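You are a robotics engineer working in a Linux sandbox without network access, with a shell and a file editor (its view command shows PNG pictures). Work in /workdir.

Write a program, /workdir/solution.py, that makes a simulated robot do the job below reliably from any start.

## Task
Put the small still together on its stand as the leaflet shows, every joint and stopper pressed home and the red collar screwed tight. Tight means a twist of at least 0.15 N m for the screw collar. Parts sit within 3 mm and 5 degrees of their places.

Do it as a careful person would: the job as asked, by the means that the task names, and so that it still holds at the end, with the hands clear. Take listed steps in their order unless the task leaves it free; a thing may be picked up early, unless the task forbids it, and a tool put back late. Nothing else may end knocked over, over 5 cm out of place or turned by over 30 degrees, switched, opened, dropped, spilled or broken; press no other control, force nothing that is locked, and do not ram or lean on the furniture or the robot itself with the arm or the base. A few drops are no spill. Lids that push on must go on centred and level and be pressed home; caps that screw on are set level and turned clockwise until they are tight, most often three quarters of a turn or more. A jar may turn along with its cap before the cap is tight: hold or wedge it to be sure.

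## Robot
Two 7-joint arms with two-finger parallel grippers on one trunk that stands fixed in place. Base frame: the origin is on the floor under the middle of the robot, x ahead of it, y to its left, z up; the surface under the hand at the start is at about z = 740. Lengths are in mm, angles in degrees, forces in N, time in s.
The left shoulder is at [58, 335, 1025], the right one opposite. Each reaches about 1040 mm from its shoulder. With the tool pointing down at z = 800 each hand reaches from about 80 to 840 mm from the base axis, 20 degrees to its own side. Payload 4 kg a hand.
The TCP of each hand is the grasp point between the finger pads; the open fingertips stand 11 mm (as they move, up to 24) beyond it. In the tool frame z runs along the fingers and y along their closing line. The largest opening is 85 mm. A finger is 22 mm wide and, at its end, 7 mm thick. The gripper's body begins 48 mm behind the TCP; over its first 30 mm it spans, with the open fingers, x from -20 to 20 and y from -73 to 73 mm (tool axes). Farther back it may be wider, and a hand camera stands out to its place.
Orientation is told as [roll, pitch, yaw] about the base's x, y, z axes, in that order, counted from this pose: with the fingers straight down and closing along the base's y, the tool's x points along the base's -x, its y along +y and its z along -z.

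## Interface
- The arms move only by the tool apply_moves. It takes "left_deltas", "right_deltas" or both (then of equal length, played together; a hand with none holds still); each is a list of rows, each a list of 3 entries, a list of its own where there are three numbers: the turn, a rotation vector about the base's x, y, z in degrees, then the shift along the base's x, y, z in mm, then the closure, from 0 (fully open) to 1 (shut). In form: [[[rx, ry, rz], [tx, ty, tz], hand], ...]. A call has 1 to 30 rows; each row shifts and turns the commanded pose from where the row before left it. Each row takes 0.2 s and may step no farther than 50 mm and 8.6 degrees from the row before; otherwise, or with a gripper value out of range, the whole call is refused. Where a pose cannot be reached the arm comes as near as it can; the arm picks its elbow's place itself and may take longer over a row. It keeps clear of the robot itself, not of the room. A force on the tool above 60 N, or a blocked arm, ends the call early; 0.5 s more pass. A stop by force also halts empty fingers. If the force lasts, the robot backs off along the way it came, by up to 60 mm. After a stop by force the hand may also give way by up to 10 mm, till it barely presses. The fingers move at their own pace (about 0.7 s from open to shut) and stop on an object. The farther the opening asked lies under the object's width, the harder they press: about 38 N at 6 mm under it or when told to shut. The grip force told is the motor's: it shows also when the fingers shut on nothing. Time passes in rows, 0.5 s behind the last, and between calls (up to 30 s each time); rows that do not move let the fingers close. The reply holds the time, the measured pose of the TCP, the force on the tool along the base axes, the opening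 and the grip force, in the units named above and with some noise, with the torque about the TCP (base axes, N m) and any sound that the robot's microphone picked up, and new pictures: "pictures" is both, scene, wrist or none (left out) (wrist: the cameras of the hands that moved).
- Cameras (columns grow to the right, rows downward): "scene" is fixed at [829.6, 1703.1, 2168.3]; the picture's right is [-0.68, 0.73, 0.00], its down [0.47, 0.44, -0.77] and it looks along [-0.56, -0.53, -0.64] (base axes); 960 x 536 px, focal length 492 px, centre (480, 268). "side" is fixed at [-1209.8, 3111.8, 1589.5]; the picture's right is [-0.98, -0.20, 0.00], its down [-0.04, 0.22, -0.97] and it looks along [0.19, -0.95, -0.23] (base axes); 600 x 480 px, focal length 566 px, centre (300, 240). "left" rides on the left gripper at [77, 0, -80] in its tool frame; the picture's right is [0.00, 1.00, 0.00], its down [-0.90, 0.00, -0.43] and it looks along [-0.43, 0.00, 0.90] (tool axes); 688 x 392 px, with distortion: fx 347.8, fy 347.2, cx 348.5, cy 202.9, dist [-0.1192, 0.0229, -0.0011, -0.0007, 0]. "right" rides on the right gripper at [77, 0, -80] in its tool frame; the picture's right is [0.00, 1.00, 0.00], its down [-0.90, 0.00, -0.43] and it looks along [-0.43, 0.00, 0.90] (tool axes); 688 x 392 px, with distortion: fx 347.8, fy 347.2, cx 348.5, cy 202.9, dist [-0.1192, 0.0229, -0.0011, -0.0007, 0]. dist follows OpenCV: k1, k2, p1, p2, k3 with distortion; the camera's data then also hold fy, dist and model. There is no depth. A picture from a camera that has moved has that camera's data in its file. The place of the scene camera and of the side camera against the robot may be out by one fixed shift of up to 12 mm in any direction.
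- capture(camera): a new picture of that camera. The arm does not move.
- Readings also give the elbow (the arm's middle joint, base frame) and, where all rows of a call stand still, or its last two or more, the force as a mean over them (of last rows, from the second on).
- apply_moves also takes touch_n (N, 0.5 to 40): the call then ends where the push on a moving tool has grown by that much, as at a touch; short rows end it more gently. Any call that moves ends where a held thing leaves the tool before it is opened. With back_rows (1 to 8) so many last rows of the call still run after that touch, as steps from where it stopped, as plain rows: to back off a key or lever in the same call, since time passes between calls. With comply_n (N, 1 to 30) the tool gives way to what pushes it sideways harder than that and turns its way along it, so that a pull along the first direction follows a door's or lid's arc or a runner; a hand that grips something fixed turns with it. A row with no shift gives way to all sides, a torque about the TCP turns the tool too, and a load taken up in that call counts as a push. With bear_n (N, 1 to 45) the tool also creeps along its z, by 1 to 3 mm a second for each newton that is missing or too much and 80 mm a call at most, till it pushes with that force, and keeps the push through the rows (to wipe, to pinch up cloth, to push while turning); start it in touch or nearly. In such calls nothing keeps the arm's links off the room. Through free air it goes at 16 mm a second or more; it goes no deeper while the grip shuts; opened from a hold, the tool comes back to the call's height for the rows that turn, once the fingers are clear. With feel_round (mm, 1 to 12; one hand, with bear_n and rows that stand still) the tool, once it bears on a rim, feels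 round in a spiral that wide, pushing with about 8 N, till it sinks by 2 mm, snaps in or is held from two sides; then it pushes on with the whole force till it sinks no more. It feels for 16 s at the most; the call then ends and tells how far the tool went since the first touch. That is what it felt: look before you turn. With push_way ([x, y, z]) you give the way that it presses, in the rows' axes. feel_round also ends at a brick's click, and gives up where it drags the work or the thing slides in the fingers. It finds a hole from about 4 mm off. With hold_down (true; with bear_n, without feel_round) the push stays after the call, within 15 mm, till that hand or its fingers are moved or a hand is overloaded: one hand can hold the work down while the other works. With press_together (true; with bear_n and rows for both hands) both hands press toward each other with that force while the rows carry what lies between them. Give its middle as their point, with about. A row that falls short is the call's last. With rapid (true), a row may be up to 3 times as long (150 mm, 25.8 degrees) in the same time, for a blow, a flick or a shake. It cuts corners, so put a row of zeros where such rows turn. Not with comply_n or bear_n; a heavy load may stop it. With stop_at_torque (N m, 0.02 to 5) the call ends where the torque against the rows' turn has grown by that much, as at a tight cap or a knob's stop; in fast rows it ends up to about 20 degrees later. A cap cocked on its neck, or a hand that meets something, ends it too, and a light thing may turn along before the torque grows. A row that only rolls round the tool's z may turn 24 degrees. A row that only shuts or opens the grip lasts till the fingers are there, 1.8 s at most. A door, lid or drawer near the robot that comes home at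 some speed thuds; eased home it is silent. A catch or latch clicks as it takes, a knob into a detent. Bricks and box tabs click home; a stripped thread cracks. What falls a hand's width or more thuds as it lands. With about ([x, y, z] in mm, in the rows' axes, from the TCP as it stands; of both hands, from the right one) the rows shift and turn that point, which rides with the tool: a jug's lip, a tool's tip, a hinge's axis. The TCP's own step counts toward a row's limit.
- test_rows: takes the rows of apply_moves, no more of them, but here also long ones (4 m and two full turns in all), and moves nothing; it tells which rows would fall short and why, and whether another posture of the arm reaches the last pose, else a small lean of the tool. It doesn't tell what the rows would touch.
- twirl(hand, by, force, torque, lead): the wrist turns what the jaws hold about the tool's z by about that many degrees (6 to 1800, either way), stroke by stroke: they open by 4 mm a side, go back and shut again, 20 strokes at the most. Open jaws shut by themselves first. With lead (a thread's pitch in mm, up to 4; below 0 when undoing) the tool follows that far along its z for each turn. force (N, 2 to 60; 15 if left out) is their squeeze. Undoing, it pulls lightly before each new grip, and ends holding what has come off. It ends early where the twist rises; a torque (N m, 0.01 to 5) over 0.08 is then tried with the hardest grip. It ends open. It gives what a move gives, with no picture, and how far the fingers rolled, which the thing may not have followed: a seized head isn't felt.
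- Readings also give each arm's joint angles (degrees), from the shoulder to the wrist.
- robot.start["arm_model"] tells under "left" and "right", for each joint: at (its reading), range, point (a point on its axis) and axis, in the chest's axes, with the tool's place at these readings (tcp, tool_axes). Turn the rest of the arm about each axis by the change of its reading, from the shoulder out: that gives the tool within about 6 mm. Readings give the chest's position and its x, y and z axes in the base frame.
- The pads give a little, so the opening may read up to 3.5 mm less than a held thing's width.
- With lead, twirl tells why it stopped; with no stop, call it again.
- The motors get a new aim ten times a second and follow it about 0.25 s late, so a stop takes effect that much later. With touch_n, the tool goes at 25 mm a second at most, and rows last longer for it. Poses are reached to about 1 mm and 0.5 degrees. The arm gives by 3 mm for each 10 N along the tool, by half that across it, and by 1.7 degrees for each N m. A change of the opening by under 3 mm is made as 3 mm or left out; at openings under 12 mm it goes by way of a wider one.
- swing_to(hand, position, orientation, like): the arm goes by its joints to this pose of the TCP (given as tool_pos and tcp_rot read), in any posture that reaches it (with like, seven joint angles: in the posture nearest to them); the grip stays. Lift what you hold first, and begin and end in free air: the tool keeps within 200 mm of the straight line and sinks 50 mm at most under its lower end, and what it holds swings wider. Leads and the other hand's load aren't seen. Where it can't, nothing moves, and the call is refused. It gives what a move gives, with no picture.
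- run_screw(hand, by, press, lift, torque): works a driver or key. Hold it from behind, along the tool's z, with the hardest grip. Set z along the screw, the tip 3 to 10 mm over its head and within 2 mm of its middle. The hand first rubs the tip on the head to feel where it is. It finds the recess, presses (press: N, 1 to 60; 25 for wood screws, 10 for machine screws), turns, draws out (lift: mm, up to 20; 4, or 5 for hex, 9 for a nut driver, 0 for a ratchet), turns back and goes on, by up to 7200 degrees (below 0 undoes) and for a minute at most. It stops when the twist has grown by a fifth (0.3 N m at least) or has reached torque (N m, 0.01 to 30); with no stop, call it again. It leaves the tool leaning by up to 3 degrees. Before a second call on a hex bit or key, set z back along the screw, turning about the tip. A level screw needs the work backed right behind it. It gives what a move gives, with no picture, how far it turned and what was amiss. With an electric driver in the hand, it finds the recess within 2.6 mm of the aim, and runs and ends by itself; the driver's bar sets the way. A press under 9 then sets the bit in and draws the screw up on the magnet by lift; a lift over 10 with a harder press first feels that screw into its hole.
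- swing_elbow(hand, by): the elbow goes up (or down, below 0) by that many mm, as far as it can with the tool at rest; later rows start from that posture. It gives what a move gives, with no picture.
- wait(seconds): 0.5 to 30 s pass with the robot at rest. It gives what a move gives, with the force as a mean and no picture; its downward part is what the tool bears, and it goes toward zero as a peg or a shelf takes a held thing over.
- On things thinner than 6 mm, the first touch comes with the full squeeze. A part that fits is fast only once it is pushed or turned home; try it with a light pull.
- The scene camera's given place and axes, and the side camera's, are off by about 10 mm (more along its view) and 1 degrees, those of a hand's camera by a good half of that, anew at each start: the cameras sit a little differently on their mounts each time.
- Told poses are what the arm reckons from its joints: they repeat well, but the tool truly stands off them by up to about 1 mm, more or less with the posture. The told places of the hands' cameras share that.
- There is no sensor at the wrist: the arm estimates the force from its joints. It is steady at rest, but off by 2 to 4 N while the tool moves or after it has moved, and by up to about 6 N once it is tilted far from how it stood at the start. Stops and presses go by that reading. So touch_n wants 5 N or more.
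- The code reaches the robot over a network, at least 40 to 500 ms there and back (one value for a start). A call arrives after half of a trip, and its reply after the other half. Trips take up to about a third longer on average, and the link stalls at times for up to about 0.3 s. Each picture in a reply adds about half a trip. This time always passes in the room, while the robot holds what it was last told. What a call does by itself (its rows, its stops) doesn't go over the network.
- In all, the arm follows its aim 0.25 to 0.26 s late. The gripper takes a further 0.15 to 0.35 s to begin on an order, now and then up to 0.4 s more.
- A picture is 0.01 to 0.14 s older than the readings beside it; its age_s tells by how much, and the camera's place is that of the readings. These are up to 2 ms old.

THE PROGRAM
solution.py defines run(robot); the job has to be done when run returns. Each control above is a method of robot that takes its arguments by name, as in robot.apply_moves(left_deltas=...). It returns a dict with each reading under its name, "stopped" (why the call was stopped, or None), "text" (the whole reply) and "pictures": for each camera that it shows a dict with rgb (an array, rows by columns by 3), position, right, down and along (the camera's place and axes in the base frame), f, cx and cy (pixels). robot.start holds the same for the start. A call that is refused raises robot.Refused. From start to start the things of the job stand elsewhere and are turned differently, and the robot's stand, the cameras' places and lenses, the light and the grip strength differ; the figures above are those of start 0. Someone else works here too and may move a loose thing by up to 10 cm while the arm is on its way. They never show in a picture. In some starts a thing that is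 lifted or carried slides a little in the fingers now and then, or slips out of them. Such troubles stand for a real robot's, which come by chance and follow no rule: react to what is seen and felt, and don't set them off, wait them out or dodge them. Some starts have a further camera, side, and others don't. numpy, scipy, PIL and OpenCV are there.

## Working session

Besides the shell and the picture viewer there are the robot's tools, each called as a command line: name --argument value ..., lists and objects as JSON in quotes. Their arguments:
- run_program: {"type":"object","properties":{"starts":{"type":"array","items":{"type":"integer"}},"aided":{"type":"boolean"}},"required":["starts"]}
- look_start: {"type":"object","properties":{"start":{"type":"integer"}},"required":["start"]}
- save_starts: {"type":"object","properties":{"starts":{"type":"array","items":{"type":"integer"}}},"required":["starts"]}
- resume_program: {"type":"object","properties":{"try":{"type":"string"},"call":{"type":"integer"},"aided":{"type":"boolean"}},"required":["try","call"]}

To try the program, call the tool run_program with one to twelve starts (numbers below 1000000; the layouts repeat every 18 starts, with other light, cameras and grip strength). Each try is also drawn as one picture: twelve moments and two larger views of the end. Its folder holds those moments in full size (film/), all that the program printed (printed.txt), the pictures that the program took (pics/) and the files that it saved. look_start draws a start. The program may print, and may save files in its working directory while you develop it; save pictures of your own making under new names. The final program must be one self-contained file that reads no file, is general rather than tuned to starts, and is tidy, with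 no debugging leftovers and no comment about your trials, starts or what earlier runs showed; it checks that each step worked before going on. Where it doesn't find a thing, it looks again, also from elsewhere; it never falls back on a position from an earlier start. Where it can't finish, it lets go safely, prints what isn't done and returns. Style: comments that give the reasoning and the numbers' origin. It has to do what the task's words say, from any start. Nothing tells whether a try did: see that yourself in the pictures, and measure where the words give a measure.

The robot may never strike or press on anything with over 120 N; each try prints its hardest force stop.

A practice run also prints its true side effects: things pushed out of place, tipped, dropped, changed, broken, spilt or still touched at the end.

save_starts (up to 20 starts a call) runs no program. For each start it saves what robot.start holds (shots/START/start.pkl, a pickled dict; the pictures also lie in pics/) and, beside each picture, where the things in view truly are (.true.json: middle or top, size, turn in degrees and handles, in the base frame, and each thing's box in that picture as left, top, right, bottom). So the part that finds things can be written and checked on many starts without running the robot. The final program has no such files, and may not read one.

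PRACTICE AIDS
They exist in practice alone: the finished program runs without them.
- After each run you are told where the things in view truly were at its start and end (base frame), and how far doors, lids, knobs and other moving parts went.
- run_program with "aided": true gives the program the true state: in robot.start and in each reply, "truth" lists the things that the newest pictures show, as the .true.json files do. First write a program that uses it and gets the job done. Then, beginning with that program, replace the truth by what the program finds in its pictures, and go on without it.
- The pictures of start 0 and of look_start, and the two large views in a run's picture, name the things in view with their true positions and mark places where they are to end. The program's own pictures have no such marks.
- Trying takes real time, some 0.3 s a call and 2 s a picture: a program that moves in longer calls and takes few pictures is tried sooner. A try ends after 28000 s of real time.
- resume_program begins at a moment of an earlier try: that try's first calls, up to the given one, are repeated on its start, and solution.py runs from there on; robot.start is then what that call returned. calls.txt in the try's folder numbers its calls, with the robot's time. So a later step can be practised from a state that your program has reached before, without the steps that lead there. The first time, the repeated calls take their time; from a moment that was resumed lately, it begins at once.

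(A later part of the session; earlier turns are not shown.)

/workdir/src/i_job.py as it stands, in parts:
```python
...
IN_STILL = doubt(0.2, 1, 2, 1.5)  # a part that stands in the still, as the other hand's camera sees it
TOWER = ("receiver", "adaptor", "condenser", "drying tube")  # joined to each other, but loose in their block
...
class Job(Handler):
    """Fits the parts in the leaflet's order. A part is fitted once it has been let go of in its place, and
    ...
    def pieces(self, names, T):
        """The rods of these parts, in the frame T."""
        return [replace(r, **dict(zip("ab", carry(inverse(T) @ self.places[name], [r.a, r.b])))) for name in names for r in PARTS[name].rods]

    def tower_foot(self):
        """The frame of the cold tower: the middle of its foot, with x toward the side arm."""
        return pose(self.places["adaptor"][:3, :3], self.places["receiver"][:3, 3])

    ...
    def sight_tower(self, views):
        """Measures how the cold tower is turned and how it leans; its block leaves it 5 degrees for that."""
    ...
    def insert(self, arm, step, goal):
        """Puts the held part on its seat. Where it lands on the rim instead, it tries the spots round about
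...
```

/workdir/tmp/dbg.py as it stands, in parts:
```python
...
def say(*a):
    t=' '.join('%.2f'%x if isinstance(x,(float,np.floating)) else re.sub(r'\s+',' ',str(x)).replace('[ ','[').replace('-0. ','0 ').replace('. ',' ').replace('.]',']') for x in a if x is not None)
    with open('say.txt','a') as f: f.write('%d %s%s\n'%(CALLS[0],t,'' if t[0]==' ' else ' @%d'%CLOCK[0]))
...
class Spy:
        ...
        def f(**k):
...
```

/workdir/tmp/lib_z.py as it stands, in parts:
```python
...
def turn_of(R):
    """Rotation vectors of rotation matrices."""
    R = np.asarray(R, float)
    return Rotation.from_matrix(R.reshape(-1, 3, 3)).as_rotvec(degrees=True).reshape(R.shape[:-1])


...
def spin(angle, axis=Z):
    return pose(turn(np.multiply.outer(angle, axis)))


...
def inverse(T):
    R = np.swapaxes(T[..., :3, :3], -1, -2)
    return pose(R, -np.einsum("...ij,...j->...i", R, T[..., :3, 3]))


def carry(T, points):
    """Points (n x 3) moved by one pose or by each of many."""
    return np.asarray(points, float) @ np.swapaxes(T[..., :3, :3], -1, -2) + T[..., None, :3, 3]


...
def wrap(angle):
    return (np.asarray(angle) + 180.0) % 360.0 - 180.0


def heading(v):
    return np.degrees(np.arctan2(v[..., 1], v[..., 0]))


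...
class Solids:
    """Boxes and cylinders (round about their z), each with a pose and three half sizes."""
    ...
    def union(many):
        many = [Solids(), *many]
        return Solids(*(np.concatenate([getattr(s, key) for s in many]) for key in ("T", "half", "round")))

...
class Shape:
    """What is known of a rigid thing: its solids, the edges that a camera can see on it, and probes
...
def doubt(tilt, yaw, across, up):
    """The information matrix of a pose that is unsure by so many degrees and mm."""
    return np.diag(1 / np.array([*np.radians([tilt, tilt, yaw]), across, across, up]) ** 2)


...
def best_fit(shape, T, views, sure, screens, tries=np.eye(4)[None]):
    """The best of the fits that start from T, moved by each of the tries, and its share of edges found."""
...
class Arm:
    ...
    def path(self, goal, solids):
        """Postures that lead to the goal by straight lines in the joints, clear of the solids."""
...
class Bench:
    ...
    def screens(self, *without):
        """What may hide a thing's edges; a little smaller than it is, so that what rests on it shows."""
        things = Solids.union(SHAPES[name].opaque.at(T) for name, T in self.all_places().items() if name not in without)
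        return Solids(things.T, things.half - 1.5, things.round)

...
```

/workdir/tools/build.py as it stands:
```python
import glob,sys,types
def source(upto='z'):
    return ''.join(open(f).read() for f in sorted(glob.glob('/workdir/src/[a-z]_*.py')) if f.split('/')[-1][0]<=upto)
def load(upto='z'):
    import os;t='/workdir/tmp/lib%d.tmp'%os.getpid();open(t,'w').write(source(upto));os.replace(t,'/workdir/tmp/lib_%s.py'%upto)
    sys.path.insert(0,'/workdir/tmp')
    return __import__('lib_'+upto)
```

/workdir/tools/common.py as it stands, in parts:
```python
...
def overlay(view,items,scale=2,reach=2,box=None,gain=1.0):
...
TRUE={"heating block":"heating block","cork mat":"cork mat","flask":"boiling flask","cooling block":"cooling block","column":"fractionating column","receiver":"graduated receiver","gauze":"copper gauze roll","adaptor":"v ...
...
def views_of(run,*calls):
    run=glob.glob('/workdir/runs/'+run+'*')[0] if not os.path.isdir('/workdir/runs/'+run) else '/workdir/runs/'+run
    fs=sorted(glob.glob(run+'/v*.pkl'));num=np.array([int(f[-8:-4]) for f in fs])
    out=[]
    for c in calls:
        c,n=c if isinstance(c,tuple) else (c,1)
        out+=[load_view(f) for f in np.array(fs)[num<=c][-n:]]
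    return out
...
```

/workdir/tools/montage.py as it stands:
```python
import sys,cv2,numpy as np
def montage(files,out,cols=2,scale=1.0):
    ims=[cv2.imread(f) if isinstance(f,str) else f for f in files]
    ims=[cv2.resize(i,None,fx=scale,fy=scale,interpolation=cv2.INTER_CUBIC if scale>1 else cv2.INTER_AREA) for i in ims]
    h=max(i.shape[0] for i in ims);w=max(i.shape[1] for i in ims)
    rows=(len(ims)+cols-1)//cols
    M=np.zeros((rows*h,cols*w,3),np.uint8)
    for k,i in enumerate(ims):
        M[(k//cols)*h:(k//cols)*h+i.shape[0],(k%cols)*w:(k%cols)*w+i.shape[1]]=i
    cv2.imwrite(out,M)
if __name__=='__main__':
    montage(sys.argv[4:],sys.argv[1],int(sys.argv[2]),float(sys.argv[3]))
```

```bash
cd /workdir && grep -E " (left|right) (True|False)|aside|  ->|mouth|seen|tower" runs/018_start80/say.txt | cut -c1-120 | awk '{printf "%s | ", $0; if (NR%2==0) print ""}' | head -90; cat src/e_vision.py | sed -n '/^class Eye/,/^class View/p;/^def calibrate/,/^def [a-z_]*(.*$/p' | head -120
```

```text
67 heating block right True 0.42 [545.7 72 762 ] 45.00 tilts 0.00 0.00 @160 | 72  seen 0.70 [[-0.6 -0.2 -0.5]] err[-0.2 -0.6 -0.5] t0 | 
74  seen 0.67 [[0.1 -0.2 -0.5]] err[-0.1 -0.7 -0.5] t0 | 89  mouth 0.62 [2.3 0.6 0.4] | 
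89  -> 0.43 err[3.6 2.5 -1.2] t0 | 99 aside plug right 2.41 [348.9 -120 748.7] @239 | 
104  seen 0.67 [[-0.8 -0.7 -0.4]] err[-0.2 -0.8 -0.3] t90 | 106  seen 0.72 [[-0.4 0.2 -0.4]] err[-0.6 -0.6 -0.7] t90 | 
121  -> 0.36 err[1.4 1.4 0.8] t90 | 127 cork mat right True 5.30 [545.8 -48 762 ] 0.00 tilts 15.00 15.00 @295 | 
130  seen 0.63 [[-0.4 0.2 -0.7]] err[0.2 -1.3 -0.7] t0 | 132  seen 0.68 [[-0.1 0.1 -0.6]] err[0.1 -1.2 -0.6] t0 | 
148  mouth 0.53 [2.5 3 -0.1] | 148  -> 0.50 err[2.8 1.5 -0.3] t0 | 
158 flask left True 0.67 [545.7 72 776 ] 45.00 tilts 0.00 0.00 @351 | 165  seen 0.70 [[-0.2 -0.6 1.6]] err[1.5 -0.5 1.6] t0 | 
167  seen 0.64 [[-0.3 0.2 0.9]] err[1.3 -0.3 0.9] t0 | 182  mouth 0.73 [-1.5 -0.5 0.1] | 
182  -> 0.72 err[0.2 -1 -0.3] t0 | 192 cooling block right True 0.31 [545.8 -48 770 ] 0.00 tilts 15.00 15.00 @418 | 
196  seen 0.82 [[-0.9 -0.3 0.6]] err[-0.4 -0.9 0.6] t0 | 198  seen 0.68 [[0 0 0.4]] err[-0.5 -0.9 0.4] t0 | 
215  mouth 0.56 [2 -0.4 -0.2] | 215  -> 0.57 err[3.6 1.1 1.2] t0 | 
226 column left True 2.78 [545.7 72 837 ] -105.00 tilts 35.06 60.00 @484 | 234  seen 0.67 [[-1.5 -0.3 0.2]] err[-0.2 -0.3 0.1] t92 | 
236  seen 0.66 [[0 0.2 0.5]] err[-0.3 0 0.3] t92 | 258  mouth 0.67 [-0.9 -0.5 -0.4] | 
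258  -> 0.32 err[0.2 -0.1 -0.6] t0 | 274 receiver right True 0.56 [545.8 -48 784 ] 45.00 tilts 0.00 0.00 @583 | 
279  seen 0.70 [[-0.6 0.1 1.6]] err[0.3 -0.4 1.6] t0 | 281  seen 0.70 [[0.1 0.1 1.6]] err[0.4 -0.3 1.6] t0 | 
295  mouth 0.77 [2.9 0.3 1 ] | 295  -> 0.68 err[3.2 -1.1 1.1] t0 | 
344 gauze left True 3.48 [545.7 72 911.5] 45.00 tilts 0.00 0.00 @722 | 350  seen 0.62 [[-0.6 0.5 0.3]] err[0 -0.7 -3.7] t0 | 
352  seen 0.74 [[-0.3 0 0.9]] err[-0.4 -0.7 -3.1] t0 | 368  mouth 0.71 [-1.8 -0.9 0.1] | 
368  -> 0.78 err[-0.6 -1.1 1.1] t0 | 379 adaptor right True 6.56 [545.8 -48 831 ] 150.00 tilts 21.09 75.00 @804 | 
384  seen 0.57 [[-1.5 0.6 0.7]] err[-2.5 0.3 1.1] t90 | 386  seen 0.57 [[-0.8 0.3 1.1]] err[-3.3 0.6 1.5] t90 | 
409  mouth 0.51 [3.5 3 1.7] | 409  -> 0.44 err[1.1 -2.8 1.6] t5 | 
444  mouth 0.50 [3.9 2.7 0.9] | 444  -> 0.40 err[1.3 -0.7 3 ] t5 | 
477  mouth 0.50 [1.8 0.3 1.1] | 477  -> 0.42 err[1 -0.6 2.2] t4 | 
534  tower 0.55 146.18 0.30 err[0.1 -0.5 0.3] t0 | 556  tower 0.52 -88.34 1.39 err[0.7 -0.3 1 ] t0 | 
556 sleeve left True 0.75 [545.7 72 865 ] 45.00 tilts 0.00 0.00 @1107 | 561  seen 0.74 [[-0.4 -0.6 -0.4]] err[0.3 0.3 0.1] t0 | 
563  seen 0.69 [[-0.1 0.1 -1 ]] err[0.2 0.4 -0.5] t0 | 577  mouth 0.69 [-1.9 -0.5 -0.4] | 
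577  -> 0.72 err[-0.3 -0.2 0.9] t0 | 590 condenser right True 0.88 [545.8 -48 871 ] 0.00 tilts 0.00 0.00 @1179 | 
596  seen 0.62 [[0 0.3 1.3]] err[0.1 0.2 1.8] t0 | 598  seen 0.60 [[0 0 0.9]] err[0.1 0.2 1.4] t0 | 
616  mouth 0.62 [3.4 -0.1 0.3] | 616  -> 0.57 err[2.7 -0.1 0.7] t0 | 
631 drying tube right True 3.63 [545.8 -93 871 ] 75.00 tilts 15.00 75.00 @1261 | 636  seen 0.42 [[0.2 -0.3 0.1]] err[0.5 0.9 0 ] t90 | 
638  seen 0.36 [[0.9 1.8 1 ]] err[1.4 2.7 1 ] t90 | 658  mouth 0.63 [2.8 -0.2 3.4] | 
658  -> 0.25 err[0.8 0.2 -3.1] t0 | 772  tower 0.48 -84.08 3.48 err[2.7 0.3 -2.2] t5 | 
796  tower 0.46 -90.01 3.01 err[2.3 -0.5 -1.8] t5 | 796 bridge left True 7.10 [545.8 -48 959.5] 90.00 tilts 60.00 80.22 @1559 | 
805  seen 0.64 [[0.4 0 -0.7]] err[0.3 -0.2 -0.5] t90 | 807  seen 0.74 [[1.1 -1.5 -1.2]] err[1.3 -1.7 -1 ] t90 | 
831  tower 0.53 -89.71 3.94 err[2.3 -0.8 -2.2] t5 | 831  mouth 0.71 [-0.1 0 0.1] | 
831  mouth 0.68 [-1.8 -0.7 -0.1] | 831  -> 0.48 err[-0.2 -0.6 -1.1] t0 | 
853 plug right True 5.37 [545.8 -93 930 ] 75.00 tilts 15.00 75.00 @1681 | 858  seen 0.71 [[-2.3 -2.3 -0.1]] err[-0.3 -0.3 -0.4] t90 | 
860  seen 0.76 [[-0.2 -0.1 -0.5]] err[-0.5 -0.4 -0.7] t90 | 876  mouth 0.47 [-4.7 0.2 2.3] | 
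876  -> 0.75 err[2.5 0.3 1.5] t1 | 890 bush right True 4.73 [545.8 72 1034.5] 0.00 tilts 15.00 15.00 @1748 | 
895  seen 0.74 [[-0.2 -0.2 0.2]] err[0 -0.6 0.2] t0 | 897  seen 0.74 [[0.1 -0.1 -0.1]] err[0.1 -0.8 -0.1] t0 | 
914  mouth 0.58 [2.6 -0.1 1.4] | 914  -> 0.26 err[1.6 -0.6 0.7] t0 | 
949  mouth 0.61 [2 -0.3 0.1] | 949  -> 0.42 err[1.4 0.9 1.8] t2 | 
990 bush left True 4.83 [545.8 72 1034.5] 45.00 tilts 24.51 15.00 @1927 | 998  seen 0.55 [[0.3 -2.1 -0.4]] err[-0.3 -0.4 1 ] t43 | 
1000  seen 0.54 [[0.3 0.3 -0.4]] err[0 -0.1 0.6] t43 | 1014  mouth 0.38 [-0.8 -0.9 -0.3] | 
1014  -> 0.33 err[1 0.5 0.3] t5 | 1051 stopper right True 4.26 [545.8 -48 1002.5] 90.00 tilts 12.00 60.00 @2053 | 
1057  seen 0.52 [[-0.9 -0.6 -0.5]] err[-0.4 -0.6 -1.2] t72 | 1059  seen 0.56 [[-0.2 0.1 -0.5]] err[-0.6 -0.5 -1.1] t72 | 
1073  mouth 0.48 [1.9 -1.9 -0.6] | 1073  -> 0.61 err[2.9 -0.6 0.3] t1 | 
1085 collar right True 2.62 [545.8 72 1037.3] 0.00 tilts 15.00 15.00 @2118 | 1091  seen 0.79 [[-0.4 -0.1 0.4]] err[0 -0.5 -0.1] t0 | 
1093  seen 0.79 [[-0.1 -0.1 1 ]] err[0 -0.6 0.5] t0 | 1109  mouth 0.62 [2.7 -0.5 0.8] | 
1109  -> 0.60 err[3.9 0.5 -2.5] t2 | 1168 thermometer right True 1.21 [545.8 72 1002.8] 0.00 tilts 15.00 15.00 @2409 | 
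1173  seen 0.78 [[-0.5 -0.4 0 ]] err[-0.3 -1.1 -0.5] t0 | 1175  seen 0.81 [[-0.2 0 0.1]] err[-0.5 -1.1 -0.4] t0 | 
1191  mouth 0.63 [3 -0.8 1.7] | 1191  -> 0.57 err[3 0.7 3.5] t0 | 
1227  mouth 0.48 [3 -1 0.3] | 1227  -> 0.46 err[2.6 1.2 3.4] t5 | 
class Eye:
    """How a hand's camera truly sits on the tool, and how far that arm stands off its told places."""

    def __init__(self):
        self.mount, self.shift, self.grey = CAMERA.copy(), np.zeros(3), np.log([110.0, 115.0, 125.0])


MIX = np.array(list(MIXES.values()), np.float32)


def find_edges(shape, T, view, reach, screens=None):
    """Looks for the edges of a shape at each of the poses T within reach pixels of where they should be.
    Gives for each edge point its place, its way out, how far out the edge was found, that finding's
    weight, and whether the point can be seen at all."""
    eye = view.camera[:3, 3]
    points, ways, shows, colours, groups = shape.outline(carry(inverse(T), [eye])[:, 0])
    points, ways = points @ np.swapaxes(T[:, :3, :3], 1, 2) + T[:, None, :3, 3], ways @ np.swapaxes(T[:, :3, :3], 1, 2)
    pixels, inside, size = view.project(points)
    shows &= inside
    if screens is not None:
        shows[shows] = ~screens.cross(points[shows], eye, grow=1.0)
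    offset, weight = np.zeros((2,) + shows.shape)
    if shows.any():
        step = view.project(points[shows] + size[shows, None] * ways[shows])[0] - pixels[shows]
        line = view.sample(pixels[shows][:, None] + np.arange(-reach - 2, reach + 3)[:, None] * step[:, None])
        # Dividing by the line's own mean takes out the exposure and the colour cast.
        colours = np.broadcast_to(colours, shows.shape)[shows]
        glare = np.log(line[:, -2:].mean(1) + 10).mean(1) > view.grey.mean() + 0.5
        line = np.einsum("nsc,nc->ns", line, MIX[colours] / (line.mean(1) + 15))
        fall = line[:, :-2] - line[:, 2:]
        # Before the white stand or leaflet, frosted glass may as well be the darker side of its edge.
        either = glare & (colours == COLOURS.index("white")) & bool(shape.rods)
        fall[either] = np.abs(fall[either])
        peak = (fall[:, 1:-1] >= fall[:, :-2]) & (fall[:, 1:-1] >= fall[:, 2:])
        nearness = np.exp(-0.5 * (np.arange(-reach, reach + 1) / (0.5 + 0.6 * reach)) ** 2)
        best = np.argmax(peak * np.minimum(fall[:, 1:-1], 0.6 + 0.1 * fall[:, 1:-1]) * nearness, 1)
        rows = np.arange(len(best))
        a, b, c = (fall[rows, best + k] for k in range(3))
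        offset[shows] = (best - reach + np.clip((c - a) / np.maximum(2 * (2 * b - a - c), 1e-3), -0.5, 0.5)) * size[shows]
        weight[shows] = peak[rows, best] * np.clip((b - 0.08) / 0.2, 0, 1)
    return Edges(points, ways, offset, weight, shows, size, groups)


@dataclass
class Edges:
    points: np.ndarray
    ways: np.ndarray
    offset: np.ndarray
    weight: np.ndarray
    shows: np.ndarray
    size: np.ndarray
    groups: np.ndarray

    def agreement(self, within):
        """The weights, lowered where an edge lies more than so many pixels off."""
        return self.weight / (1 + (self.offset / (within * self.size)) ** 2) ** 2

    def slopes(self, about):
        """How each offset changes with a turn (in radians) about that point and with a shift."""
        return np.concatenate([np.cross(self.points - about[..., None, :], self.ways), self.ways], -1)


def nudged(T, step, about):
    R = turn(np.degrees(step[..., :3]))
    return pose(R, step[..., 3:] + about - np.einsum("...ij,...j->...i", R, about)) @ T


def twist(T, T0, point):
    """The turn (in radians) from T0 to T and the shift of a point that rides with them."""
    R = T[..., :3, :3] @ np.swapaxes(T0[..., :3, :3], -1, -2)
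    return np.concatenate([np.radians(turn_of(R)), (carry(T, [point]) - carry(T0, [point]))[..., 0, :]], -1)


def doubt(tilt, yaw, across, up):
    """The information matrix of a pose that is unsure by so many degrees and mm."""
    return np.diag(1 / np.array([*np.radians([tilt, tilt, yaw]), across, across, up]) ** 2)


def fit(shape, T, views, sure, screens=None, reaches=(6, 4, 3, 2, 2)):
    """Moves each of the poses T till the shape's edges lie on those of the pictures; sure is the
    information on the poses given. Returns the poses, and for each and each group of edges the count
    of points that agree and of those that could be seen."""
    T0, T = T, T.copy()
    hands = [Solids.union([hand_solids(v.gap).at(v.tool), v.other_arm, screens or Solids()]) for v in views]
    for i, reach in enumerate((*reaches, 1)):
        middle = carry(T, [shape.middle])[:, 0]
        A = np.broadcast_to(sure, (len(T), 6, 6)).copy()
        b = -np.einsum("nij,nj->ni", A, twist(T, T0, shape.middle))
        agree, seen = np.zeros((2, len(T), shape.groups))
        for view, hand in zip(views, hands):
            near = view.project(carry(T, shape.solids.T[:, :3, 3]))[1].any(1)
            if near.any():
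                e = find_edges(shape, T[near], view, reach, hand)
                J, w = e.slopes(middle[near]), e.agreement(0.5 + 0.5 * reach) / e.size ** 2
                A[near] += np.swapaxes(J * w[..., None], 1, 2) @ J
                b[near] += np.einsum("npi,np->ni", J, w * e.offset)
                member = np.eye(shape.groups)[e.groups]
                agree[near] += e.agreement(2.0) @ member
                seen[near] += e.shows @ member
        if i == len(reaches):
            return T, agree, seen
        # The small damping keeps ways that no edge tells about, such as a round part's roll, from drifting.
        T = nudged(T, np.linalg.solve(A + doubt(10, 10, 5, 5), b[..., None])[..., 0], middle)


def best_fit(shape, T, views, sure, screens, tries=np.eye(4)[None]):
    """The best of the fits that start from T, moved by each of the tries, and its share of edges found."""
    found, agree, seen = fit(shape, T @ tries, views, sure, screens, (7, 5, 4, 3, 2, 2))
    score = agree.sum(1) / (seen.sum(1) + 6)
    # Of two fits that are about as good, the one nearer to T is taken.
    best = np.argmax(score - np.abs(carry(found, shape.marks) - carry(T, shape.marks)).max((1, 2)) / 200)
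    return found[best], score[best]


class Volume:
    """How well the pictures agree, cell by cell above the table, that a colour is there."""
    CELL = 4.0

    def __init__(self, views, low, high):
        self.views, self.low, self.layers = views, np.array(low, float), {}
```

```bash
cd /workdir && cat > tmp/t18.py <<'E'
import sys;sys.path.insert(0,'/workdir/tools')
from common import *
import re
for d in sorted(glob.glob('runs/01[78]_*')):
    L=open(d+'/say.txt').read().split('\n')
    c=[i for i,l in enumerate(L) if re.match(r'\d+ condenser (left|right) True',l)]
    if not c: continue
    tw=[l for l in L[:c[-1]] if '  tower' in l][-1].split()
    nxt=[int(l.split()[0]) for l in L[c[-1]:] if re.match(r'\d+ (drying tube|aside)',l)]
    if not nxt: continue
    def yaw(call,after=False):
        fs=sorted(glob.glob(d+'/v*.pkl'));f=[f for f in fs if int(f[-8:-4])<=call][-1] if not after else [f for f in fs if int(f[-8:-4])>call][0]
        t=pickle.load(open(f,'rb'))['truth'];return [t[TRUE[n]].get('turn',t[TRUE[n]].get('yaw')) for n in ('adaptor','condenser')]
    fs=sorted(glob.glob(d+'/v*.pkl'))
    b=[int(l.split()[0]) for l in L[c[-1]:] if re.match(r'\d+ bridge (left|right) True',l)]
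    print(d[-6:],'measured',tw[3],'true',yaw(int(tw[0]))[0],'after cond',yaw(b[0]) if b else None,'end',yaw(9999))
E
timeout 300 python tmp/t18.py
```

```text
tart54 measured -89.93 true -90.0 after cond [-89.0, -89.0] end [-88.0, -87.0]
tart55 measured -88.36 true -90.0 after cond [-92.0, -92.0] end [-129.0, -129.0]
tart57 measured -91.09 true -91.0 after cond [-89.0, -83.0] end [-90.0, -84.0]
tart58 measured -91.24 true -91.0 after cond [-89.0, -87.0] end [-90.0, -88.0]
tart60 measured -90.53 true -91.0 after cond [-90.0, -89.0] end [-89.0, -88.0]
tart61 measured -89.08 true -90.0 after cond [-90.0, -90.0] end [-89.0, -90.0]
tart62 measured -91.20 true -91.0 after cond [-89.0, -90.0] end [-89.0, -89.0]
tart63 measured -91.95 true -92.0 after cond [-91.0, -88.0] end [-90.0, -88.0]
tart65 measured -89.88 true -90.0 after cond [-88.0, -88.0] end [-89.0, -89.0]
tart69 measured -89.70 true -90.0 after cond [-88.0, -88.0] end [-87.0, -87.0]
tart72 measured -91.13 true -91.0 after cond [-89.0, -88.0] end [-89.0, -88.0]
tart73 measured -90.00 true -89.0 after cond [-88.0, -89.0] end [-92.0, -93.0]
tart74 measured -90.15 true -90.0 after cond [-89.0, -88.0] end [-91.0, -90.0]
tart75 measured -89.77 true -89.0 after cond [-90.0, -89.0] end [-88.0, -87.0]
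tart77 measured -89.29 true -91.0 after cond [-89.0, -87.0] end [-89.0, -87.0]
tart78 measured -87.84 true -92.0 after cond [-90.0, -87.0] end [-91.0, -87.0]
tart80 measured -88.34 true -90.0 after cond [-91.0, -90.0] end [-87.0, -86.0]
tart82 measured -90.91 true -90.0 after cond [-90.0, -90.0] end [-93.0, -94.0]
tart84 measured -89.67 true -94.0 after cond [-92.0, -87.0] end [-89.0, -84.0]
tart85 measured -90.62 true -90.0 after cond [-88.0, -88.0] end [-92.0, -92.0]
tart86 measured -88.07 true -88.0 after cond [-92.0, -93.0] end [-90.0, -91.0]
tart88 measured -90.78 true -90.0 after cond [-89.0, -89.0] end [-91.0, -91.0]
```

```bash
cd /workdir && cat tools/common.py; cat tmp/t15.py; sed -n 1,25p tmp/t7.py; for s in 017_start57 018_start78 018_start84; do awk '/^[0-9]+ adaptor (left|right) True/{p=1} /^[0-9]+ drying tube (left|right)/{p=0} p' runs/$s/say.txt | grep -E "tower|condenser|held|->|seen" | tail -9 | cut -c1-170; echo; done
```

```text
import os
os.environ['OPENBLAS_NUM_THREADS']='1';os.environ['OMP_NUM_THREADS']='1'
import sys,pickle,glob,time
sys.path.insert(0,'/workdir/tools')
import build
globals().update({k:v for k,v in vars(build.load(os.environ.get('UPTO','z'))).items() if not k.startswith('__')})
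from montage import montage
np.set_printoptions(precision=2,suppress=True,linewidth=190)
LOGS={int(f.split('start')[1].split('/')[0]):f for f in glob.glob('/workdir/runs/00[56]*/log.pkl')}
def overlay(view,items,scale=2,reach=2,box=None,gain=1.0):
    im=np.clip(cv2.resize(view.rgb[...,::-1],None,fx=scale,fy=scale,interpolation=cv2.INTER_CUBIC)*gain,0,255).astype(np.uint8)
    for shape,T in items:
        e=find_edges(shape,T[None],view,reach)
        uv=view.project(e.points[0])[0];a=e.agreement(1.5)[0]
        for p,s,w in zip(uv,e.shows[0],a):
            if s: cv2.circle(im,tuple(np.round(((p+0.5)*scale-0.5)*16).astype(int)),16,(0,255,0) if w>0.5 else (0,0,255),-1,cv2.LINE_AA,4)
    if box is not None:
        c,half,size=box;uv,_,px=view.project(np.array(c,float));h=half/px*scale;uv=(uv+0.5)*scale-0.5;s=size/(2*h)
        im=cv2.warpAffine(im,np.array([[s,0,size/2-s*uv[0]],[0,s,size/2-s*uv[1]]]),(size,size),flags=cv2.INTER_LINEAR)
    return im
def bench(c=(570,0)): return Solids.box((c[0]-320,c[1]-603,700),(c[0]+440,c[1]+600,738))
TRUE={"heating block":"heating block","cork mat":"cork mat","flask":"boiling flask","cooling block":"cooling block","column":"fractionating column","receiver":"graduated receiver","gauze":"copper gauze roll","adaptor":"vent adaptor","sleeve":"lagging sleeve","condenser":"coil condenser","drying tube":"drying tube","bridge":"still bridge","plug":"vent plug","bush":"sealing bush","stopper":"joint stopper","collar":"screw collar","thermometer":"stem thermometer"}
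def truth_of(s):
    import json
    T={}
    for f in glob.glob(f'/workdir/shots/{s}/pics/*.true.json'):
        for t in json.load(open(f))['things']: T[t['name']]=t
    if s in LOGS: T.update(pickle.load(open(LOGS[s],'rb'))[1])
    return T
def load_run(s):
    log,TR=pickle.load(open(LOGS[s],'rb'));eyes={k:Eye() for k in SIDES};E,P=pickle.load(open('/workdir/tmp/fix.pkl','rb'))[s]
    for k,(m,sh) in zip(SIDES,E): eyes[k].mount,eyes[k].shift=m,sh+[0,0,0.7]
    V=[View(e['pic'],eyes[e['side']],e['gap']) for e in log]
    for v,e in zip(V,log): v.tag=e['tag']
    return V,truth_of(s)
def load_view(f,eyes={}):
    d=pickle.load(open(f,'rb'));v=View.__new__(View);e=eyes.setdefault((os.path.dirname(f),d['side']),Eye());e.mount,e.shift=d['mount'],d['shift']
    v.rgb,v.lens,v.told,v.gap,v.eye,v.grey,v.d=cv2.imdecode(d['jpg'],1),d['lens'],d['told'],d['gap'],e,d.get('grey',e.grey),d;v.other_arm=Solids();return v
def views_of(run,*calls):
    run=glob.glob('/workdir/runs/'+run+'*')[0] if not os.path.isdir('/workdir/runs/'+run) else '/workdir/runs/'+run
    fs=sorted(glob.glob(run+'/v*.pkl'));num=np.array([int(f[-8:-4]) for f in fs])
    out=[]
    for c in calls:
        c,n=c if isinstance(c,tuple) else (c,1)
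        out+=[load_view(f) for f in np.array(fs)[num<=c][-n:]]
    return out
def load_survey(run):
    "calibrated survey views of a run, the places found, and the truth"
    places,E,TR=pickle.load(open('/workdir/tmp/b_%s.pkl'%run,'rb'))
    V=[load_view(f,{}) for f in sorted(glob.glob('/workdir/runs/'+run+'/v*.pkl'))[8:8+len(E)]];eyes={k:Eye() for k in SIDES}
    for v,(m,s,g) in zip(V,E): v.eye=eyes[v.d['side']];v.eye.mount,v.eye.shift,v.eye.grey,v.grey=m,s,g,g
    b=Bench.__new__(Bench);b.places=dict(places);b.fitted=[];b.weak=[];b.inspect=lambda n:b.weak.append(n)
    return b,V,TR
SURVEYS=sorted(f[15:-4] for f in glob.glob('/workdir/tmp/b_0*.pkl'))
import glob,re,collections,numpy as np
rows=collections.defaultdict(list)
for run in sorted(glob.glob('runs/01[5-9]_start*')+glob.glob('runs/02*_start*')):
    L=open(run+'/say.txt').read().split('\n');name=None;first=False
    for i,l in enumerate(L):
        m=re.match(r'\d+ ([a-z ]+) (left|right) (True|False)',l)
        if m: name=m[1] if m[3]=='True' else None;first=True
        if re.match(r'\d+ aside',l): name=None
        m=re.match(r'\d+  held (\S+) \[(.*?)\] (\S+) \[(.*?)\]',l)
        if m and name and first:
            first=False
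            s0,s1=float(m[1]),float(m[3]);t0,t1=(np.array(m[k].split(),float) for k in (2,4))
            e=re.search(r'-> (\S+) err\[(.*?)\] t(\d+)',L[i+1])
            if not e: continue
            used=s1>s0+0.06 and (s1>0.45 or s0<0.25)
            rows[name].append((run[5:].replace('_start','/'),int(e[3]),used,np.hypot(*t1[:2]),s0,s1,float(e[1]),np.array(e[2].split(),float)))
for name,R in rows.items():
    E=np.array([r[7] for r in R])
    print(name,len(R),'rms',np.sqrt((E**2).mean(0)).round(1),' | '.join('%s true %d %s %.0f (%.2f %.2f)'%(r[0],r[1],'USED' if r[2] else 'no',r[3],r[4],r[5]) for r in R if r[1]>=3 or r[2] and r[3]>=3))
import sys;sys.path.insert(0,'/workdir/tools')
from common import *
def bench_of(V):
    d=V[0].d;b=Bench.__new__(Bench);b.places=dict(d['places']);b.fitted=d['fitted'];b.arms=[];return b
def test(run,call,n,name):
    V=views_of(run,(call,n));b=bench_of(V);t=V[-1].d['truth'][TRUE[name]];print(run,name,'true',t['centre'],t['tilt'])
    b.places.pop(name,None);vol=b.volume(V)
    for rests,sure in ((usual_rests,AT_REST),(odd_rests,ASKEW)):
        t0=time.time();c=search(PARTS[name],vol,rests(name,b.table),sure,b.screens(),b.things('wide rack','long rack'))
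        print(rests.__name__,'%.1fs'%(time.time()-t0))
        for s,T in c[:5]: print('   %.2f'%s,carry(T,[PARTS[name].middle])[0].round(),'t%.0f'%angle_between(T[:3,2],Z),'fits %.2f'%b.measure(name,T,V,UNMOVED)[1],'in',sum(bool(v.project(T[:3,3])[1]) for v in V))
if __name__=='__main__':
    test('017_start57',739,12,'bush')
    test('017_start56',118,12,'heating block')
433  seen 0.68 [[-0.5 -0.6 -0.6]] err[-0.7 0.1 -0.1] t0
435  seen 0.67 [[0 -0.2 -1 ]] err[-0.7 0 -0.5] t0
451  held 0.41 [0.3 0.4 0 0 1.4 0.6] 0.51 [1.7 0.4 -0.1 -0.1 2.7 0 ]
451  -> 0.61 err[-0.9 1.7 -0.3] t0
463 condenser right True 5.24 [544.6 -146.4 871 ] 0.00 tilts 0.00 90.00 @935
470  seen 0.65 [[-0.4 -0.5 -0.1]] err[-0.6 0.5 0 ] t90
472  seen 0.65 [[-0.1 0 0.2]] err[-0.7 0.5 0.4] t90
488  held 0.40 [0 0.2 -4.7 -0.4 -0.7 -0.2] 0.41 [0.2 0.4 -6.1 -0.5 -0.6 -0.3]
488  -> 0.48 err[0 0 0.2] t0

414  seen 0.70 [[-0.9 -0.4 -0.5]] err[0 0.3 0 ] t0
416  seen 0.65 [[0.2 -0.1 -0.3]] err[0.3 0.2 0.1] t0
432  held 0.46 [-0.2 0.7 0 -0.4 0 1 ] 0.47 [-0.3 1.6 0 -1.2 0.1 1.4]
432  -> 0.65 err[-0.6 1.4 1.6] t0
444 condenser right True 3.33 [594.7 3.1 871 ] 0.00 tilts 0.00 90.00 @857
449  seen 0.71 [[-0.3 -0.3 -0.1]] err[-0.9 0.5 0.1] t90
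451  seen 0.70 [[-0.1 0 0.2]] err[-1 0.5 0.4] t90
465  held 0.47 [-0.4 -0.3 -0.1 0.3 -1 -0.1] 0.47 [-0.5 -0.4 -0.1 0.4 -1.2 -0.1]
465  -> 0.50 err[-0.3 0.5 0.7] t1

456  seen 0.69 [[0.6 -0.1 -0.9]] err[1.1 -0.9 -0.4] t0
458  seen 0.65 [[-0.2 0.3 -1.8]] err[0.9 -0.6 -1.3] t0
473  held 0.54 [-0.1 -0.1 0 0.1 -0.2 -0.5] 0.54 [-0.1 -0.1 0 0.1 -0.2 -0.5]
473  -> 0.61 err[0.9 -1.1 -0.3] t0
486 condenser right True 3.41 [595.3 -98.9 871 ] 0.00 tilts 15.00 75.00 @1050
491  seen 0.54 [[-0.4 -0.7 -0.3]] err[-0.5 -1.1 -0.1] t90
493  seen 0.53 [[0.1 0.1 -0.3]] err[-0.4 -1 -0.1] t90
509  held 0.54 [0 0 -0.4 0.4 0.3 0 ] 0.54 [0 0 -0.4 0.4 0.3 0 ]
509  -> 0.62 err[-0.2 -1.4 -0.2] t0
```

```bash
cd /workdir && cat > tmp/t19.py <<'E'
import sys;sys.path.insert(0,'/workdir/tools')
from common import *
import re
def job_of(V):
    d=V[-1].d;b=Job.__new__(Job);b.places=dict(d['places']);b.fitted=list(d['fitted']);b.arms=[];return b
import builtins
for m in sys.modules.values():
    pass
Job.sight_tower.__globals__['say']=lambda *a:None;Job.sight_tower.__globals__['off']=lambda *a:None
E=[]
for d in sorted(glob.glob('runs/01[5678]_*')):
    L=open(d+'/say.txt').read().split('\n');run=d[5:]
    c=[i for i,l in enumerate(L) if re.match(r'\d+ condenser (left|right) True',l)]
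    if not c: continue
    tw=[int(l.split()[0]) for l in L[:c[-1]] if '  tower' in l][-1]
    h=[l for l in L[c[-1]:] if '  held' in l]
    if not h: continue
    call=int(h[0].split()[0]);roll=float(h[0].split('[')[1].split()[2])
    A,B=views_of(run,(tw,2)),views_of(run,(call,3))
    t=B[-1].d['truth'];ya,yc=(t[TRUE[n]].get('turn') for n in ('adaptor','condenser'))
    arm=[a for a in B[0].d['arms'] if a[3]=='condenser'][0];pick=heading((arm[0]@arm[4])[:3,0])
    def tower(V):
        j=job_of(B);j.places['condenser']=arm[0]@arm[4];j.sight_tower(V);return wrap(heading(j.tower_foot()[:3,0])-ya)
    e=[wrap(pick-yc),wrap(pick+roll-yc),tower(A),tower(B[1:]),tower(A+B[1:]),tower(B)]
    E.append(e);print(run,'cond true',yc,'adaptor true',ya,np.round(e,1))
E=np.array(E);print(E.mean(0),E.std(0),np.abs(E).max(0))
E
timeout 550 python tmp/t19.py
```

```text
Traceback (most recent call last):
  File "/workdir/tmp/t19.py", line 24, in <module>
    e=[wrap(pick-yc),wrap(pick+roll-yc),tower(A),tower(B[1:]),tower(A+B[1:]),tower(B)]
            ~~~~^~~
TypeError: unsupported operand type(s) for -: 'float' and 'NoneType'
```

```bash
cd /workdir && python - <<'E'
import sys;sys.path.insert(0,'/workdir/tools')
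from common import *
for d in sorted(glob.glob('runs/01[5678]_*'))[::6]:
    f=sorted(glob.glob(d+'/v*.pkl'))[-1];print(d,pickle.load(open(f,'rb'))['truth'].get('coil condenser'))
E
```

```text
runs/015_start19 {'name': 'coil condenser', 'centre': [657.0, -456.0, 753.0], 'size': [32.0, 46.0, 109.0], 'yaw': -118.0, 'tilt': 90, 'foot_top_z': [729.0, 777.0]}
runs/015_start28 {'name': 'coil condenser', 'centre': [421.0, -209.0, 753.0], 'size': [32.0, 46.0, 109.0], 'yaw': 97.0, 'tilt': 90, 'foot_top_z': [729.0, 777.0]}
runs/016_start37 {'name': 'coil condenser', 'centre': [602.0, 1.0, 926.0], 'size': [32.0, 46.0, 109.0], 'yaw': -86.0, 'tilt': 1, 'foot_top_z': [871.0, 980.0]}
runs/016_start45 {'name': 'coil condenser', 'centre': [602.0, -107.0, 926.0], 'size': [32.0, 46.0, 109.0], 'yaw': -92.0, 'tilt': 5, 'foot_top_z': [871.0, 982.0]}
runs/017_start54 {'name': 'coil condenser', 'centre': [552.0, -49.0, 926.0], 'size': [32.0, 46.0, 109.0], 'yaw': -87.0, 'tilt': 1, 'foot_top_z': [871.0, 980.0]}
runs/017_start61 {'name': 'coil condenser', 'centre': [602.0, 1.0, 926.0], 'size': [32.0, 46.0, 109.0], 'yaw': -90.0, 'tilt': 1, 'foot_top_z': [871.0, 980.0]}
runs/018_start72 {'name': 'coil condenser', 'centre': [552.0, -49.0, 926.0], 'size': [32.0, 46.0, 109.0], 'yaw': -88.0, 'tilt': 1, 'foot_top_z': [871.0, 980.0]}
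runs/018_start80 {'name': 'coil condenser', 'centre': [553.0, -48.0, 926.0], 'size': [32.0, 46.0, 109.0], 'yaw': -86.0, 'tilt': 1, 'foot_top_z': [871.0, 981.0]}
```

```bash
cd /workdir && sed -i "s/ya,yc=(t\[TRUE\[n\]\].get('turn') for n in ('adaptor','condenser'))/ya,yc=(t[TRUE[n]]['yaw'] for n in ('adaptor','condenser'));yc+=90/" tmp/t19.py && timeout 550 python tmp/t19.py
```

```text
015_start31 cond true -3.0 adaptor true -89.0 [ 2.8  1.  -1.3 -0.7 -1.1 -1.3]
016_start37 cond true 8.0 adaptor true -91.0 [-7.9 -0.4  0.4  0.4  0.7  0.4]
016_start38 cond true 1.0 adaptor true -89.0 [-1.  -3.4 -0.7 -1.4 -0.7 -0.6]
016_start39 cond true -1.0 adaptor true -91.0 [ 1.1  0.2 -0.7 -0.3 -0.3 -0.8]
016_start40 cond true -4.0 adaptor true -90.0 [ 4.2 -1.7 -1.1 -0.6 -0.9 -0.9]
016_start41 cond true 10.0 adaptor true -91.0 [-10.2  -1.4   2.6  -0.6  -0.2  -0.4]
016_start43 cond true 0.0 adaptor true -91.0 [-0.3 -1.1 -1.5 -0.4 -0.5  0.7]
016_start45 cond true 3.0 adaptor true -91.0 [-2.9  0.   2.1 -0.3  0.8 -0.6]
016_start46 cond true 0.0 adaptor true -92.0 [0.  0.4 0.4 0.3 0.3 0.3]
016_start51 cond true 0.0 adaptor true -90.0 [ 0.1 -0.4 -0.   0.3  0.3  0.3]
016_start52 cond true 4.0 adaptor true -90.0 [-3.9 -0.6  0.4  0.6  0.8  1.3]
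016_start53 cond true 0.0 adaptor true -90.0 [-0.   0.1  1.1  0.1  0.4  0.1]
017_start54 cond true 2.0 adaptor true -90.0 [-1.8 -0.1  0.1 -0.   0.1  0.3]
017_start55 cond true 3.0 adaptor true -90.0 [-2.9  0.7  1.7  0.4  1.1  0.4]
017_start57 cond true 0.0 adaptor true -91.0 [ 0.1 -4.6 -0.3 -0.2  0.3 -0.6]
017_start58 cond true -3.0 adaptor true -91.0 [ 2.8  0.6 -0.4 -0.6 -0.1 -0.1]
017_start60 cond true -1.0 adaptor true -91.0 [0.9 0.5 0.5 4.3 0.6 4.3]
017_start61 cond true 0.0 adaptor true -90.0 [-0.  -0.2  1.2 -0.2 -0.1 -0.3]
017_start62 cond true 0.0 adaptor true -91.0 [ 0.   1.2  0.1  0.1 -0.1 -0.4]
017_start63 cond true 0.0 adaptor true -92.0 [ 0.1 -0.   0.  -0.1 -0.  -0.7]
017_start65 cond true 0.0 adaptor true -90.0 [-0.1 -0.2  0.2  0.5  0.3  0.5]
017_start69 cond true 2.0 adaptor true -90.0 [-1.8  0.   0.2  0.8  0.5  0.8]
018_start72 cond true 0.0 adaptor true -91.0 [-0.1 -1.3 -0.2  0.2  0.3  0.5]
018_start73 cond true 0.0 adaptor true -89.0 [-0.   0.3 -1.1 -0.2 -0.  -0.2]
018_start74 cond true 0.0 adaptor true -90.0 [ 0.2  0.5 -0.1  0.3  0.9  0.4]
018_start75 cond true 0.0 adaptor true -89.0 [-0.2 -1.4 -0.7 -0.7 -0.6 -0.3]
018_start77 cond true 6.0 adaptor true -91.0 [-6.1 -1.3  1.4  0.7  1.7  0.9]
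018_start78 cond true 0.0 adaptor true -92.0 [-0.1 -0.2  4.2 -0.2  4.  -0.2]
018_start80 cond true -1.0 adaptor true -90.0 [ 1.1 -0.2  1.8  0.7 -1.9  0.4]
018_start82 cond true 0.0 adaptor true -90.0 [ 0.   0.1 -0.5  0.2 -0.2  0.5]
018_start84 cond true 0.0 adaptor true -94.0 [-0.1 -0.5  4.3 -0.2  0.1  0.2]
018_start85 cond true -1.0 adaptor true -90.0 [ 1.   0.9 -0.5 -0.4 -0.8 -1.2]
018_start86 cond true 0.0 adaptor true -88.0 [ 0.2  0.9  0.3 -0.1 -0.4  0.2]
018_start88 cond true -1.0 adaptor true -90.0 [ 0.9  1.5 -0.1 -0.4 -0.5 -0.3]
[-0.7  -0.3   0.41  0.07  0.14  0.1 ] [2.8  1.21 1.35 0.87 0.95 0.94] [10.2   4.6   4.35  4.26  4.    4.26]
```

```bash
cd /workdir && cat > tmp/t20.py <<'E'
exec(open('tmp/t19.py').read().split('E=[]')[0])
ims=[]
for run,which in (('018_start78','A'),('018_start84','A'),('017_start60','B')):
    d='runs/'+run;L=open(d+'/say.txt').read().split('\n')
    c=[i for i,l in enumerate(L) if re.match(r'\d+ condenser (left|right) True',l)]
    tw=[int(l.split()[0]) for l in L[:c[-1]] if '  tower' in l][-1]
    call=int([l for l in L[c[-1]:] if '  held' in l][0].split()[0])
    V=views_of(run,(tw if which=='A' else call,2));j=job_of(V)
    names,foot=['receiver','adaptor'],j.tower_foot();sh=Shape(j.pieces(names,foot))
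    for a in (0,-3,3,-6,6):
        f,s=best_fit(sh,foot,V,doubt(1.5,4,2,1.5),j.screens(*names),spin(np.array([float(a)])));print(run,a,round(s,3),heading(f[:3,0]).round(1),f[:3,3]-foot[:3,3],turn_of(f[:3,:3]@foot[:3,:3].T))
    j.sight_tower(V)
    for v in V: ims.append(overlay(v,[(sh,j.tower_foot())],4,box=(carry(j.places['adaptor'],[(25,0,30)])[0],55,480),gain=1.2))
cv2.imwrite('tmp/m.png',np.vstack([np.hstack(ims[0::2]),np.hstack(ims[1::2])]))
E
timeout 300 python tmp/t20.py
```

```text
018_start78 0 0.483 -88.7 [1.7  0.82 0.73] [ 0.4  -2.11  1.33]
018_start78 -3 0.477 -89.1 [1.73 0.85 0.72] [ 0.45 -2.12  0.93]
018_start78 3 0.48 -88.1 [1.74 1.26 0.58] [ 0.7  -2.04  1.91]
018_start78 -6 0.482 -90.1 [1.7  0.92 0.63] [ 0.49 -2.02 -0.08]
018_start78 6 0.485 -85.7 [1.71 1.77 0.45] [ 1.09 -1.86  4.27]
018_start84 0 0.52 -89.9 [ 0.92 -1.37 -0.38] [-0.07 -0.08  0.08]
018_start84 -3 0.502 -91.2 [ 0.94 -1.38 -0.38] [-0.07 -0.09 -1.16]
018_start84 3 0.518 -89.6 [ 0.94 -1.32 -0.39] [-0.05 -0.09  0.43]
018_start84 -6 0.497 -93.9 [ 0.98 -1.28 -0.4 ] [-0.04 -0.11 -3.86]
018_start84 6 0.517 -89.5 [ 0.96 -1.31 -0.4 ] [-0.05 -0.1   0.54]
017_start60 0 0.384 -90.1 [ 0.26  2.36 -0.2 ] [1.08 0.26 0.44]
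017_start60 -3 0.369 -92.4 [ 0.18  2.86 -0.47] [ 1.45  0.26 -1.83]
017_start60 3 0.386 -89.5 [ 0.38  2.74 -0.46] [1.34 0.2  1.08]
017_start60 -6 0.36 -95.6 [-0.07  3.09 -0.8 ] [ 1.7   0.33 -5.09]
017_start60 6 0.402 -86.9 [ 0.11  2.97 -1.48] [1.88 0.43 3.62]
```

View /workdir/tmp/m.png

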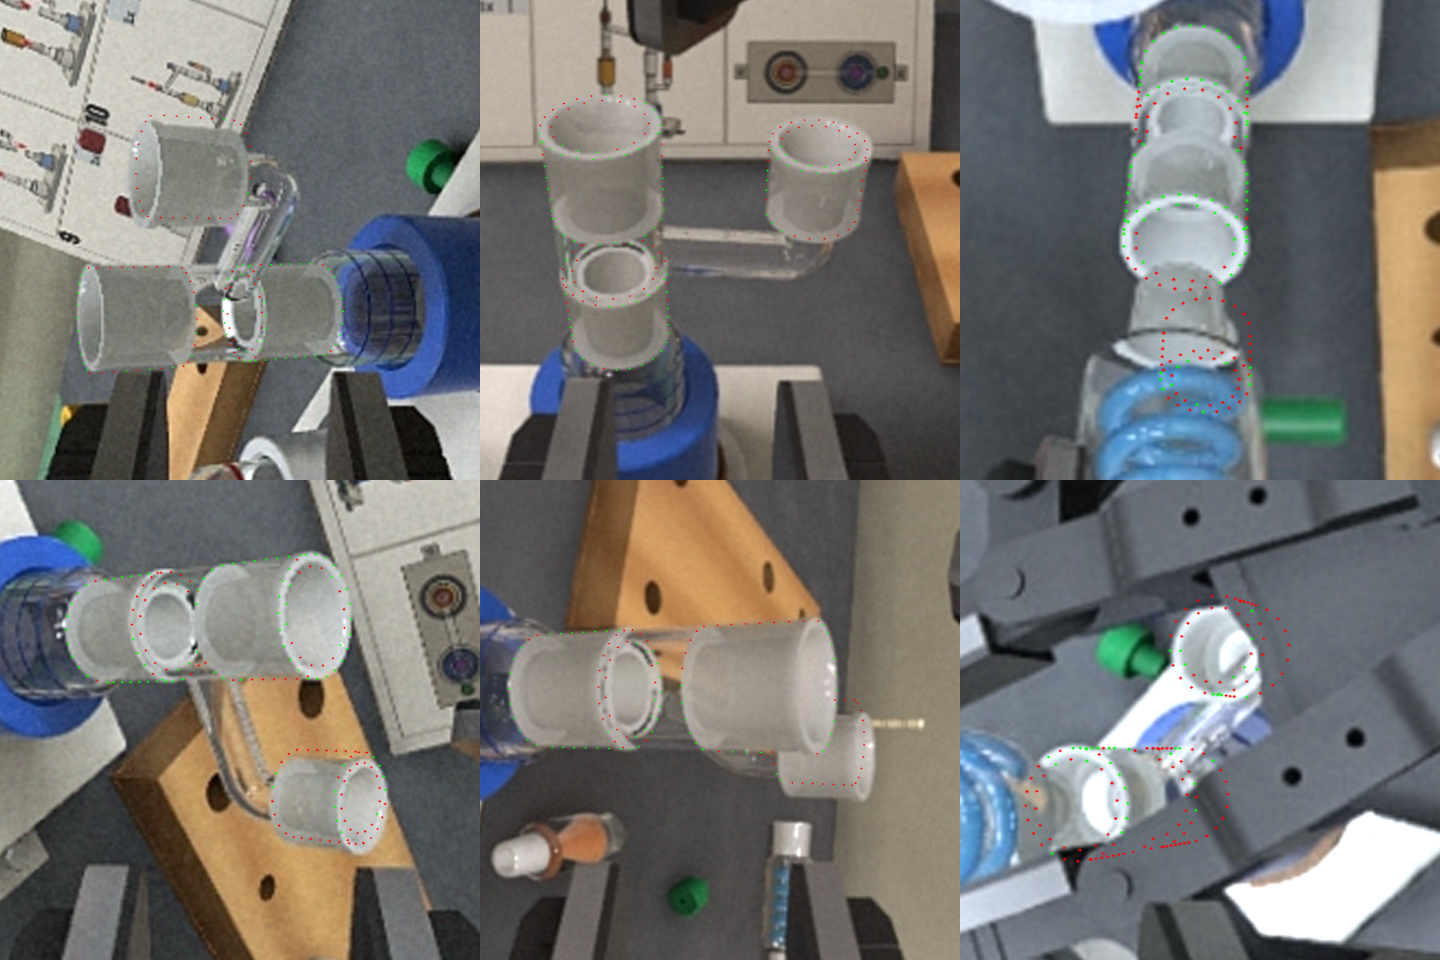

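```bash
cd /workdir && cat > tmp/t21.py <<'E'
exec(open('tmp/t19.py').read().split('E=[]')[0])
E=[]
def two(j,V,sure=IN_STILL):
    j.sight_tower(V)
    names,foot=[n for n in TOWER if n in j.fitted],j.tower_foot();h0=heading(foot[:3,0])
    side=Shape([r for r in j.pieces(names,foot) if r.a[0]>40 and r.b[0]>40])
    main=Shape([r for r in j.pieces(names,foot) if abs(r.a[0])<5 and abs(r.b[0])<5])
    scr=Solids.union([j.screens(*names)])
    f,s=best_fit(side,foot,V,doubt(0.2,1,3,0.7),scr,spin(np.arange(-9,10,3.0)))
    p=carry(inverse(foot)@f,[side.middle])[0]
    return h0,h0+heading(p),s
for d in sorted(glob.glob('runs/01[5678]_*')):
    L=open(d+'/say.txt').read().split('\n');run=d[5:]
    for tw in [int(l.split()[0]) for l in L if '  tower' in l]:
        V=views_of(run,(tw,2));j=job_of(V)
        if 'bridge' in j.fitted or any(a[3] for a in V[-1].d['arms']): continue
        ya=V[-1].d['truth'][TRUE['adaptor']]['yaw']
        a,b,s=two(j,V);e=[wrap(a-ya),wrap(b-ya),s,'drying tube' in j.fitted];E.append(e)
        if max(abs(e[0]),abs(e[1]))>1.9: print(run,tw,np.round(e,2),flush=True)
E=np.array(E,float)
for k in (0,1): F=E[E[:,3]==k];print(k,len(F),F.mean(0),F.std(0),np.abs(F).max(0))
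E
timeout 570 python tmp/t21.py
```

```text
016_start38 612 [-0.53 -1.99  0.48  1.  ]
016_start41 440 [2.81 0.4  0.72 0.  ]
016_start43 389 [-2.03 -0.36  0.5   0.  ]
016_start45 433 [2.24 1.17 0.55 0.  ]
016_start51 433 [1.91 0.71 0.65 0.  ]
017_start55 636 [1.77 2.47 0.51 1.  ]
017_start60 360 [4.42 0.47 0.66 0.  ]
017_start60 405 [2.52 1.92 0.38 0.  ]
017_start62 453 [2.51 0.06 0.66 0.  ]
017_start65 564 [-0.28 -2.37  0.52  1.  ]
018_start73 454 [2.66 0.61 0.67 0.  ]
018_start74 511 [-0.68 -2.46  0.55  1.  ]
018_start75 396 [4.3  1.14 0.62 0.  ]
018_start78 405 [4.25 1.14 0.39 0.  ]
018_start78 522 [ 3.16 -0.6   0.56  1.  ]
018_start80 556 [2.   0.25 0.58 0.  ]
018_start84 423 [4.06 0.45 0.54 0.  ]
018_start84 449 [ 4.37 -0.    0.57  0.  ]
0 72 [0.62 0.07 0.58 0.  ] [1.46 0.62 0.11 0.  ] [4.42 1.92 0.77 0.  ]
1 37 [ 0.26 -0.04  0.54  1.  ] [1.03 1.28 0.05 0.  ] [3.16 2.47 0.66 1.  ]
```

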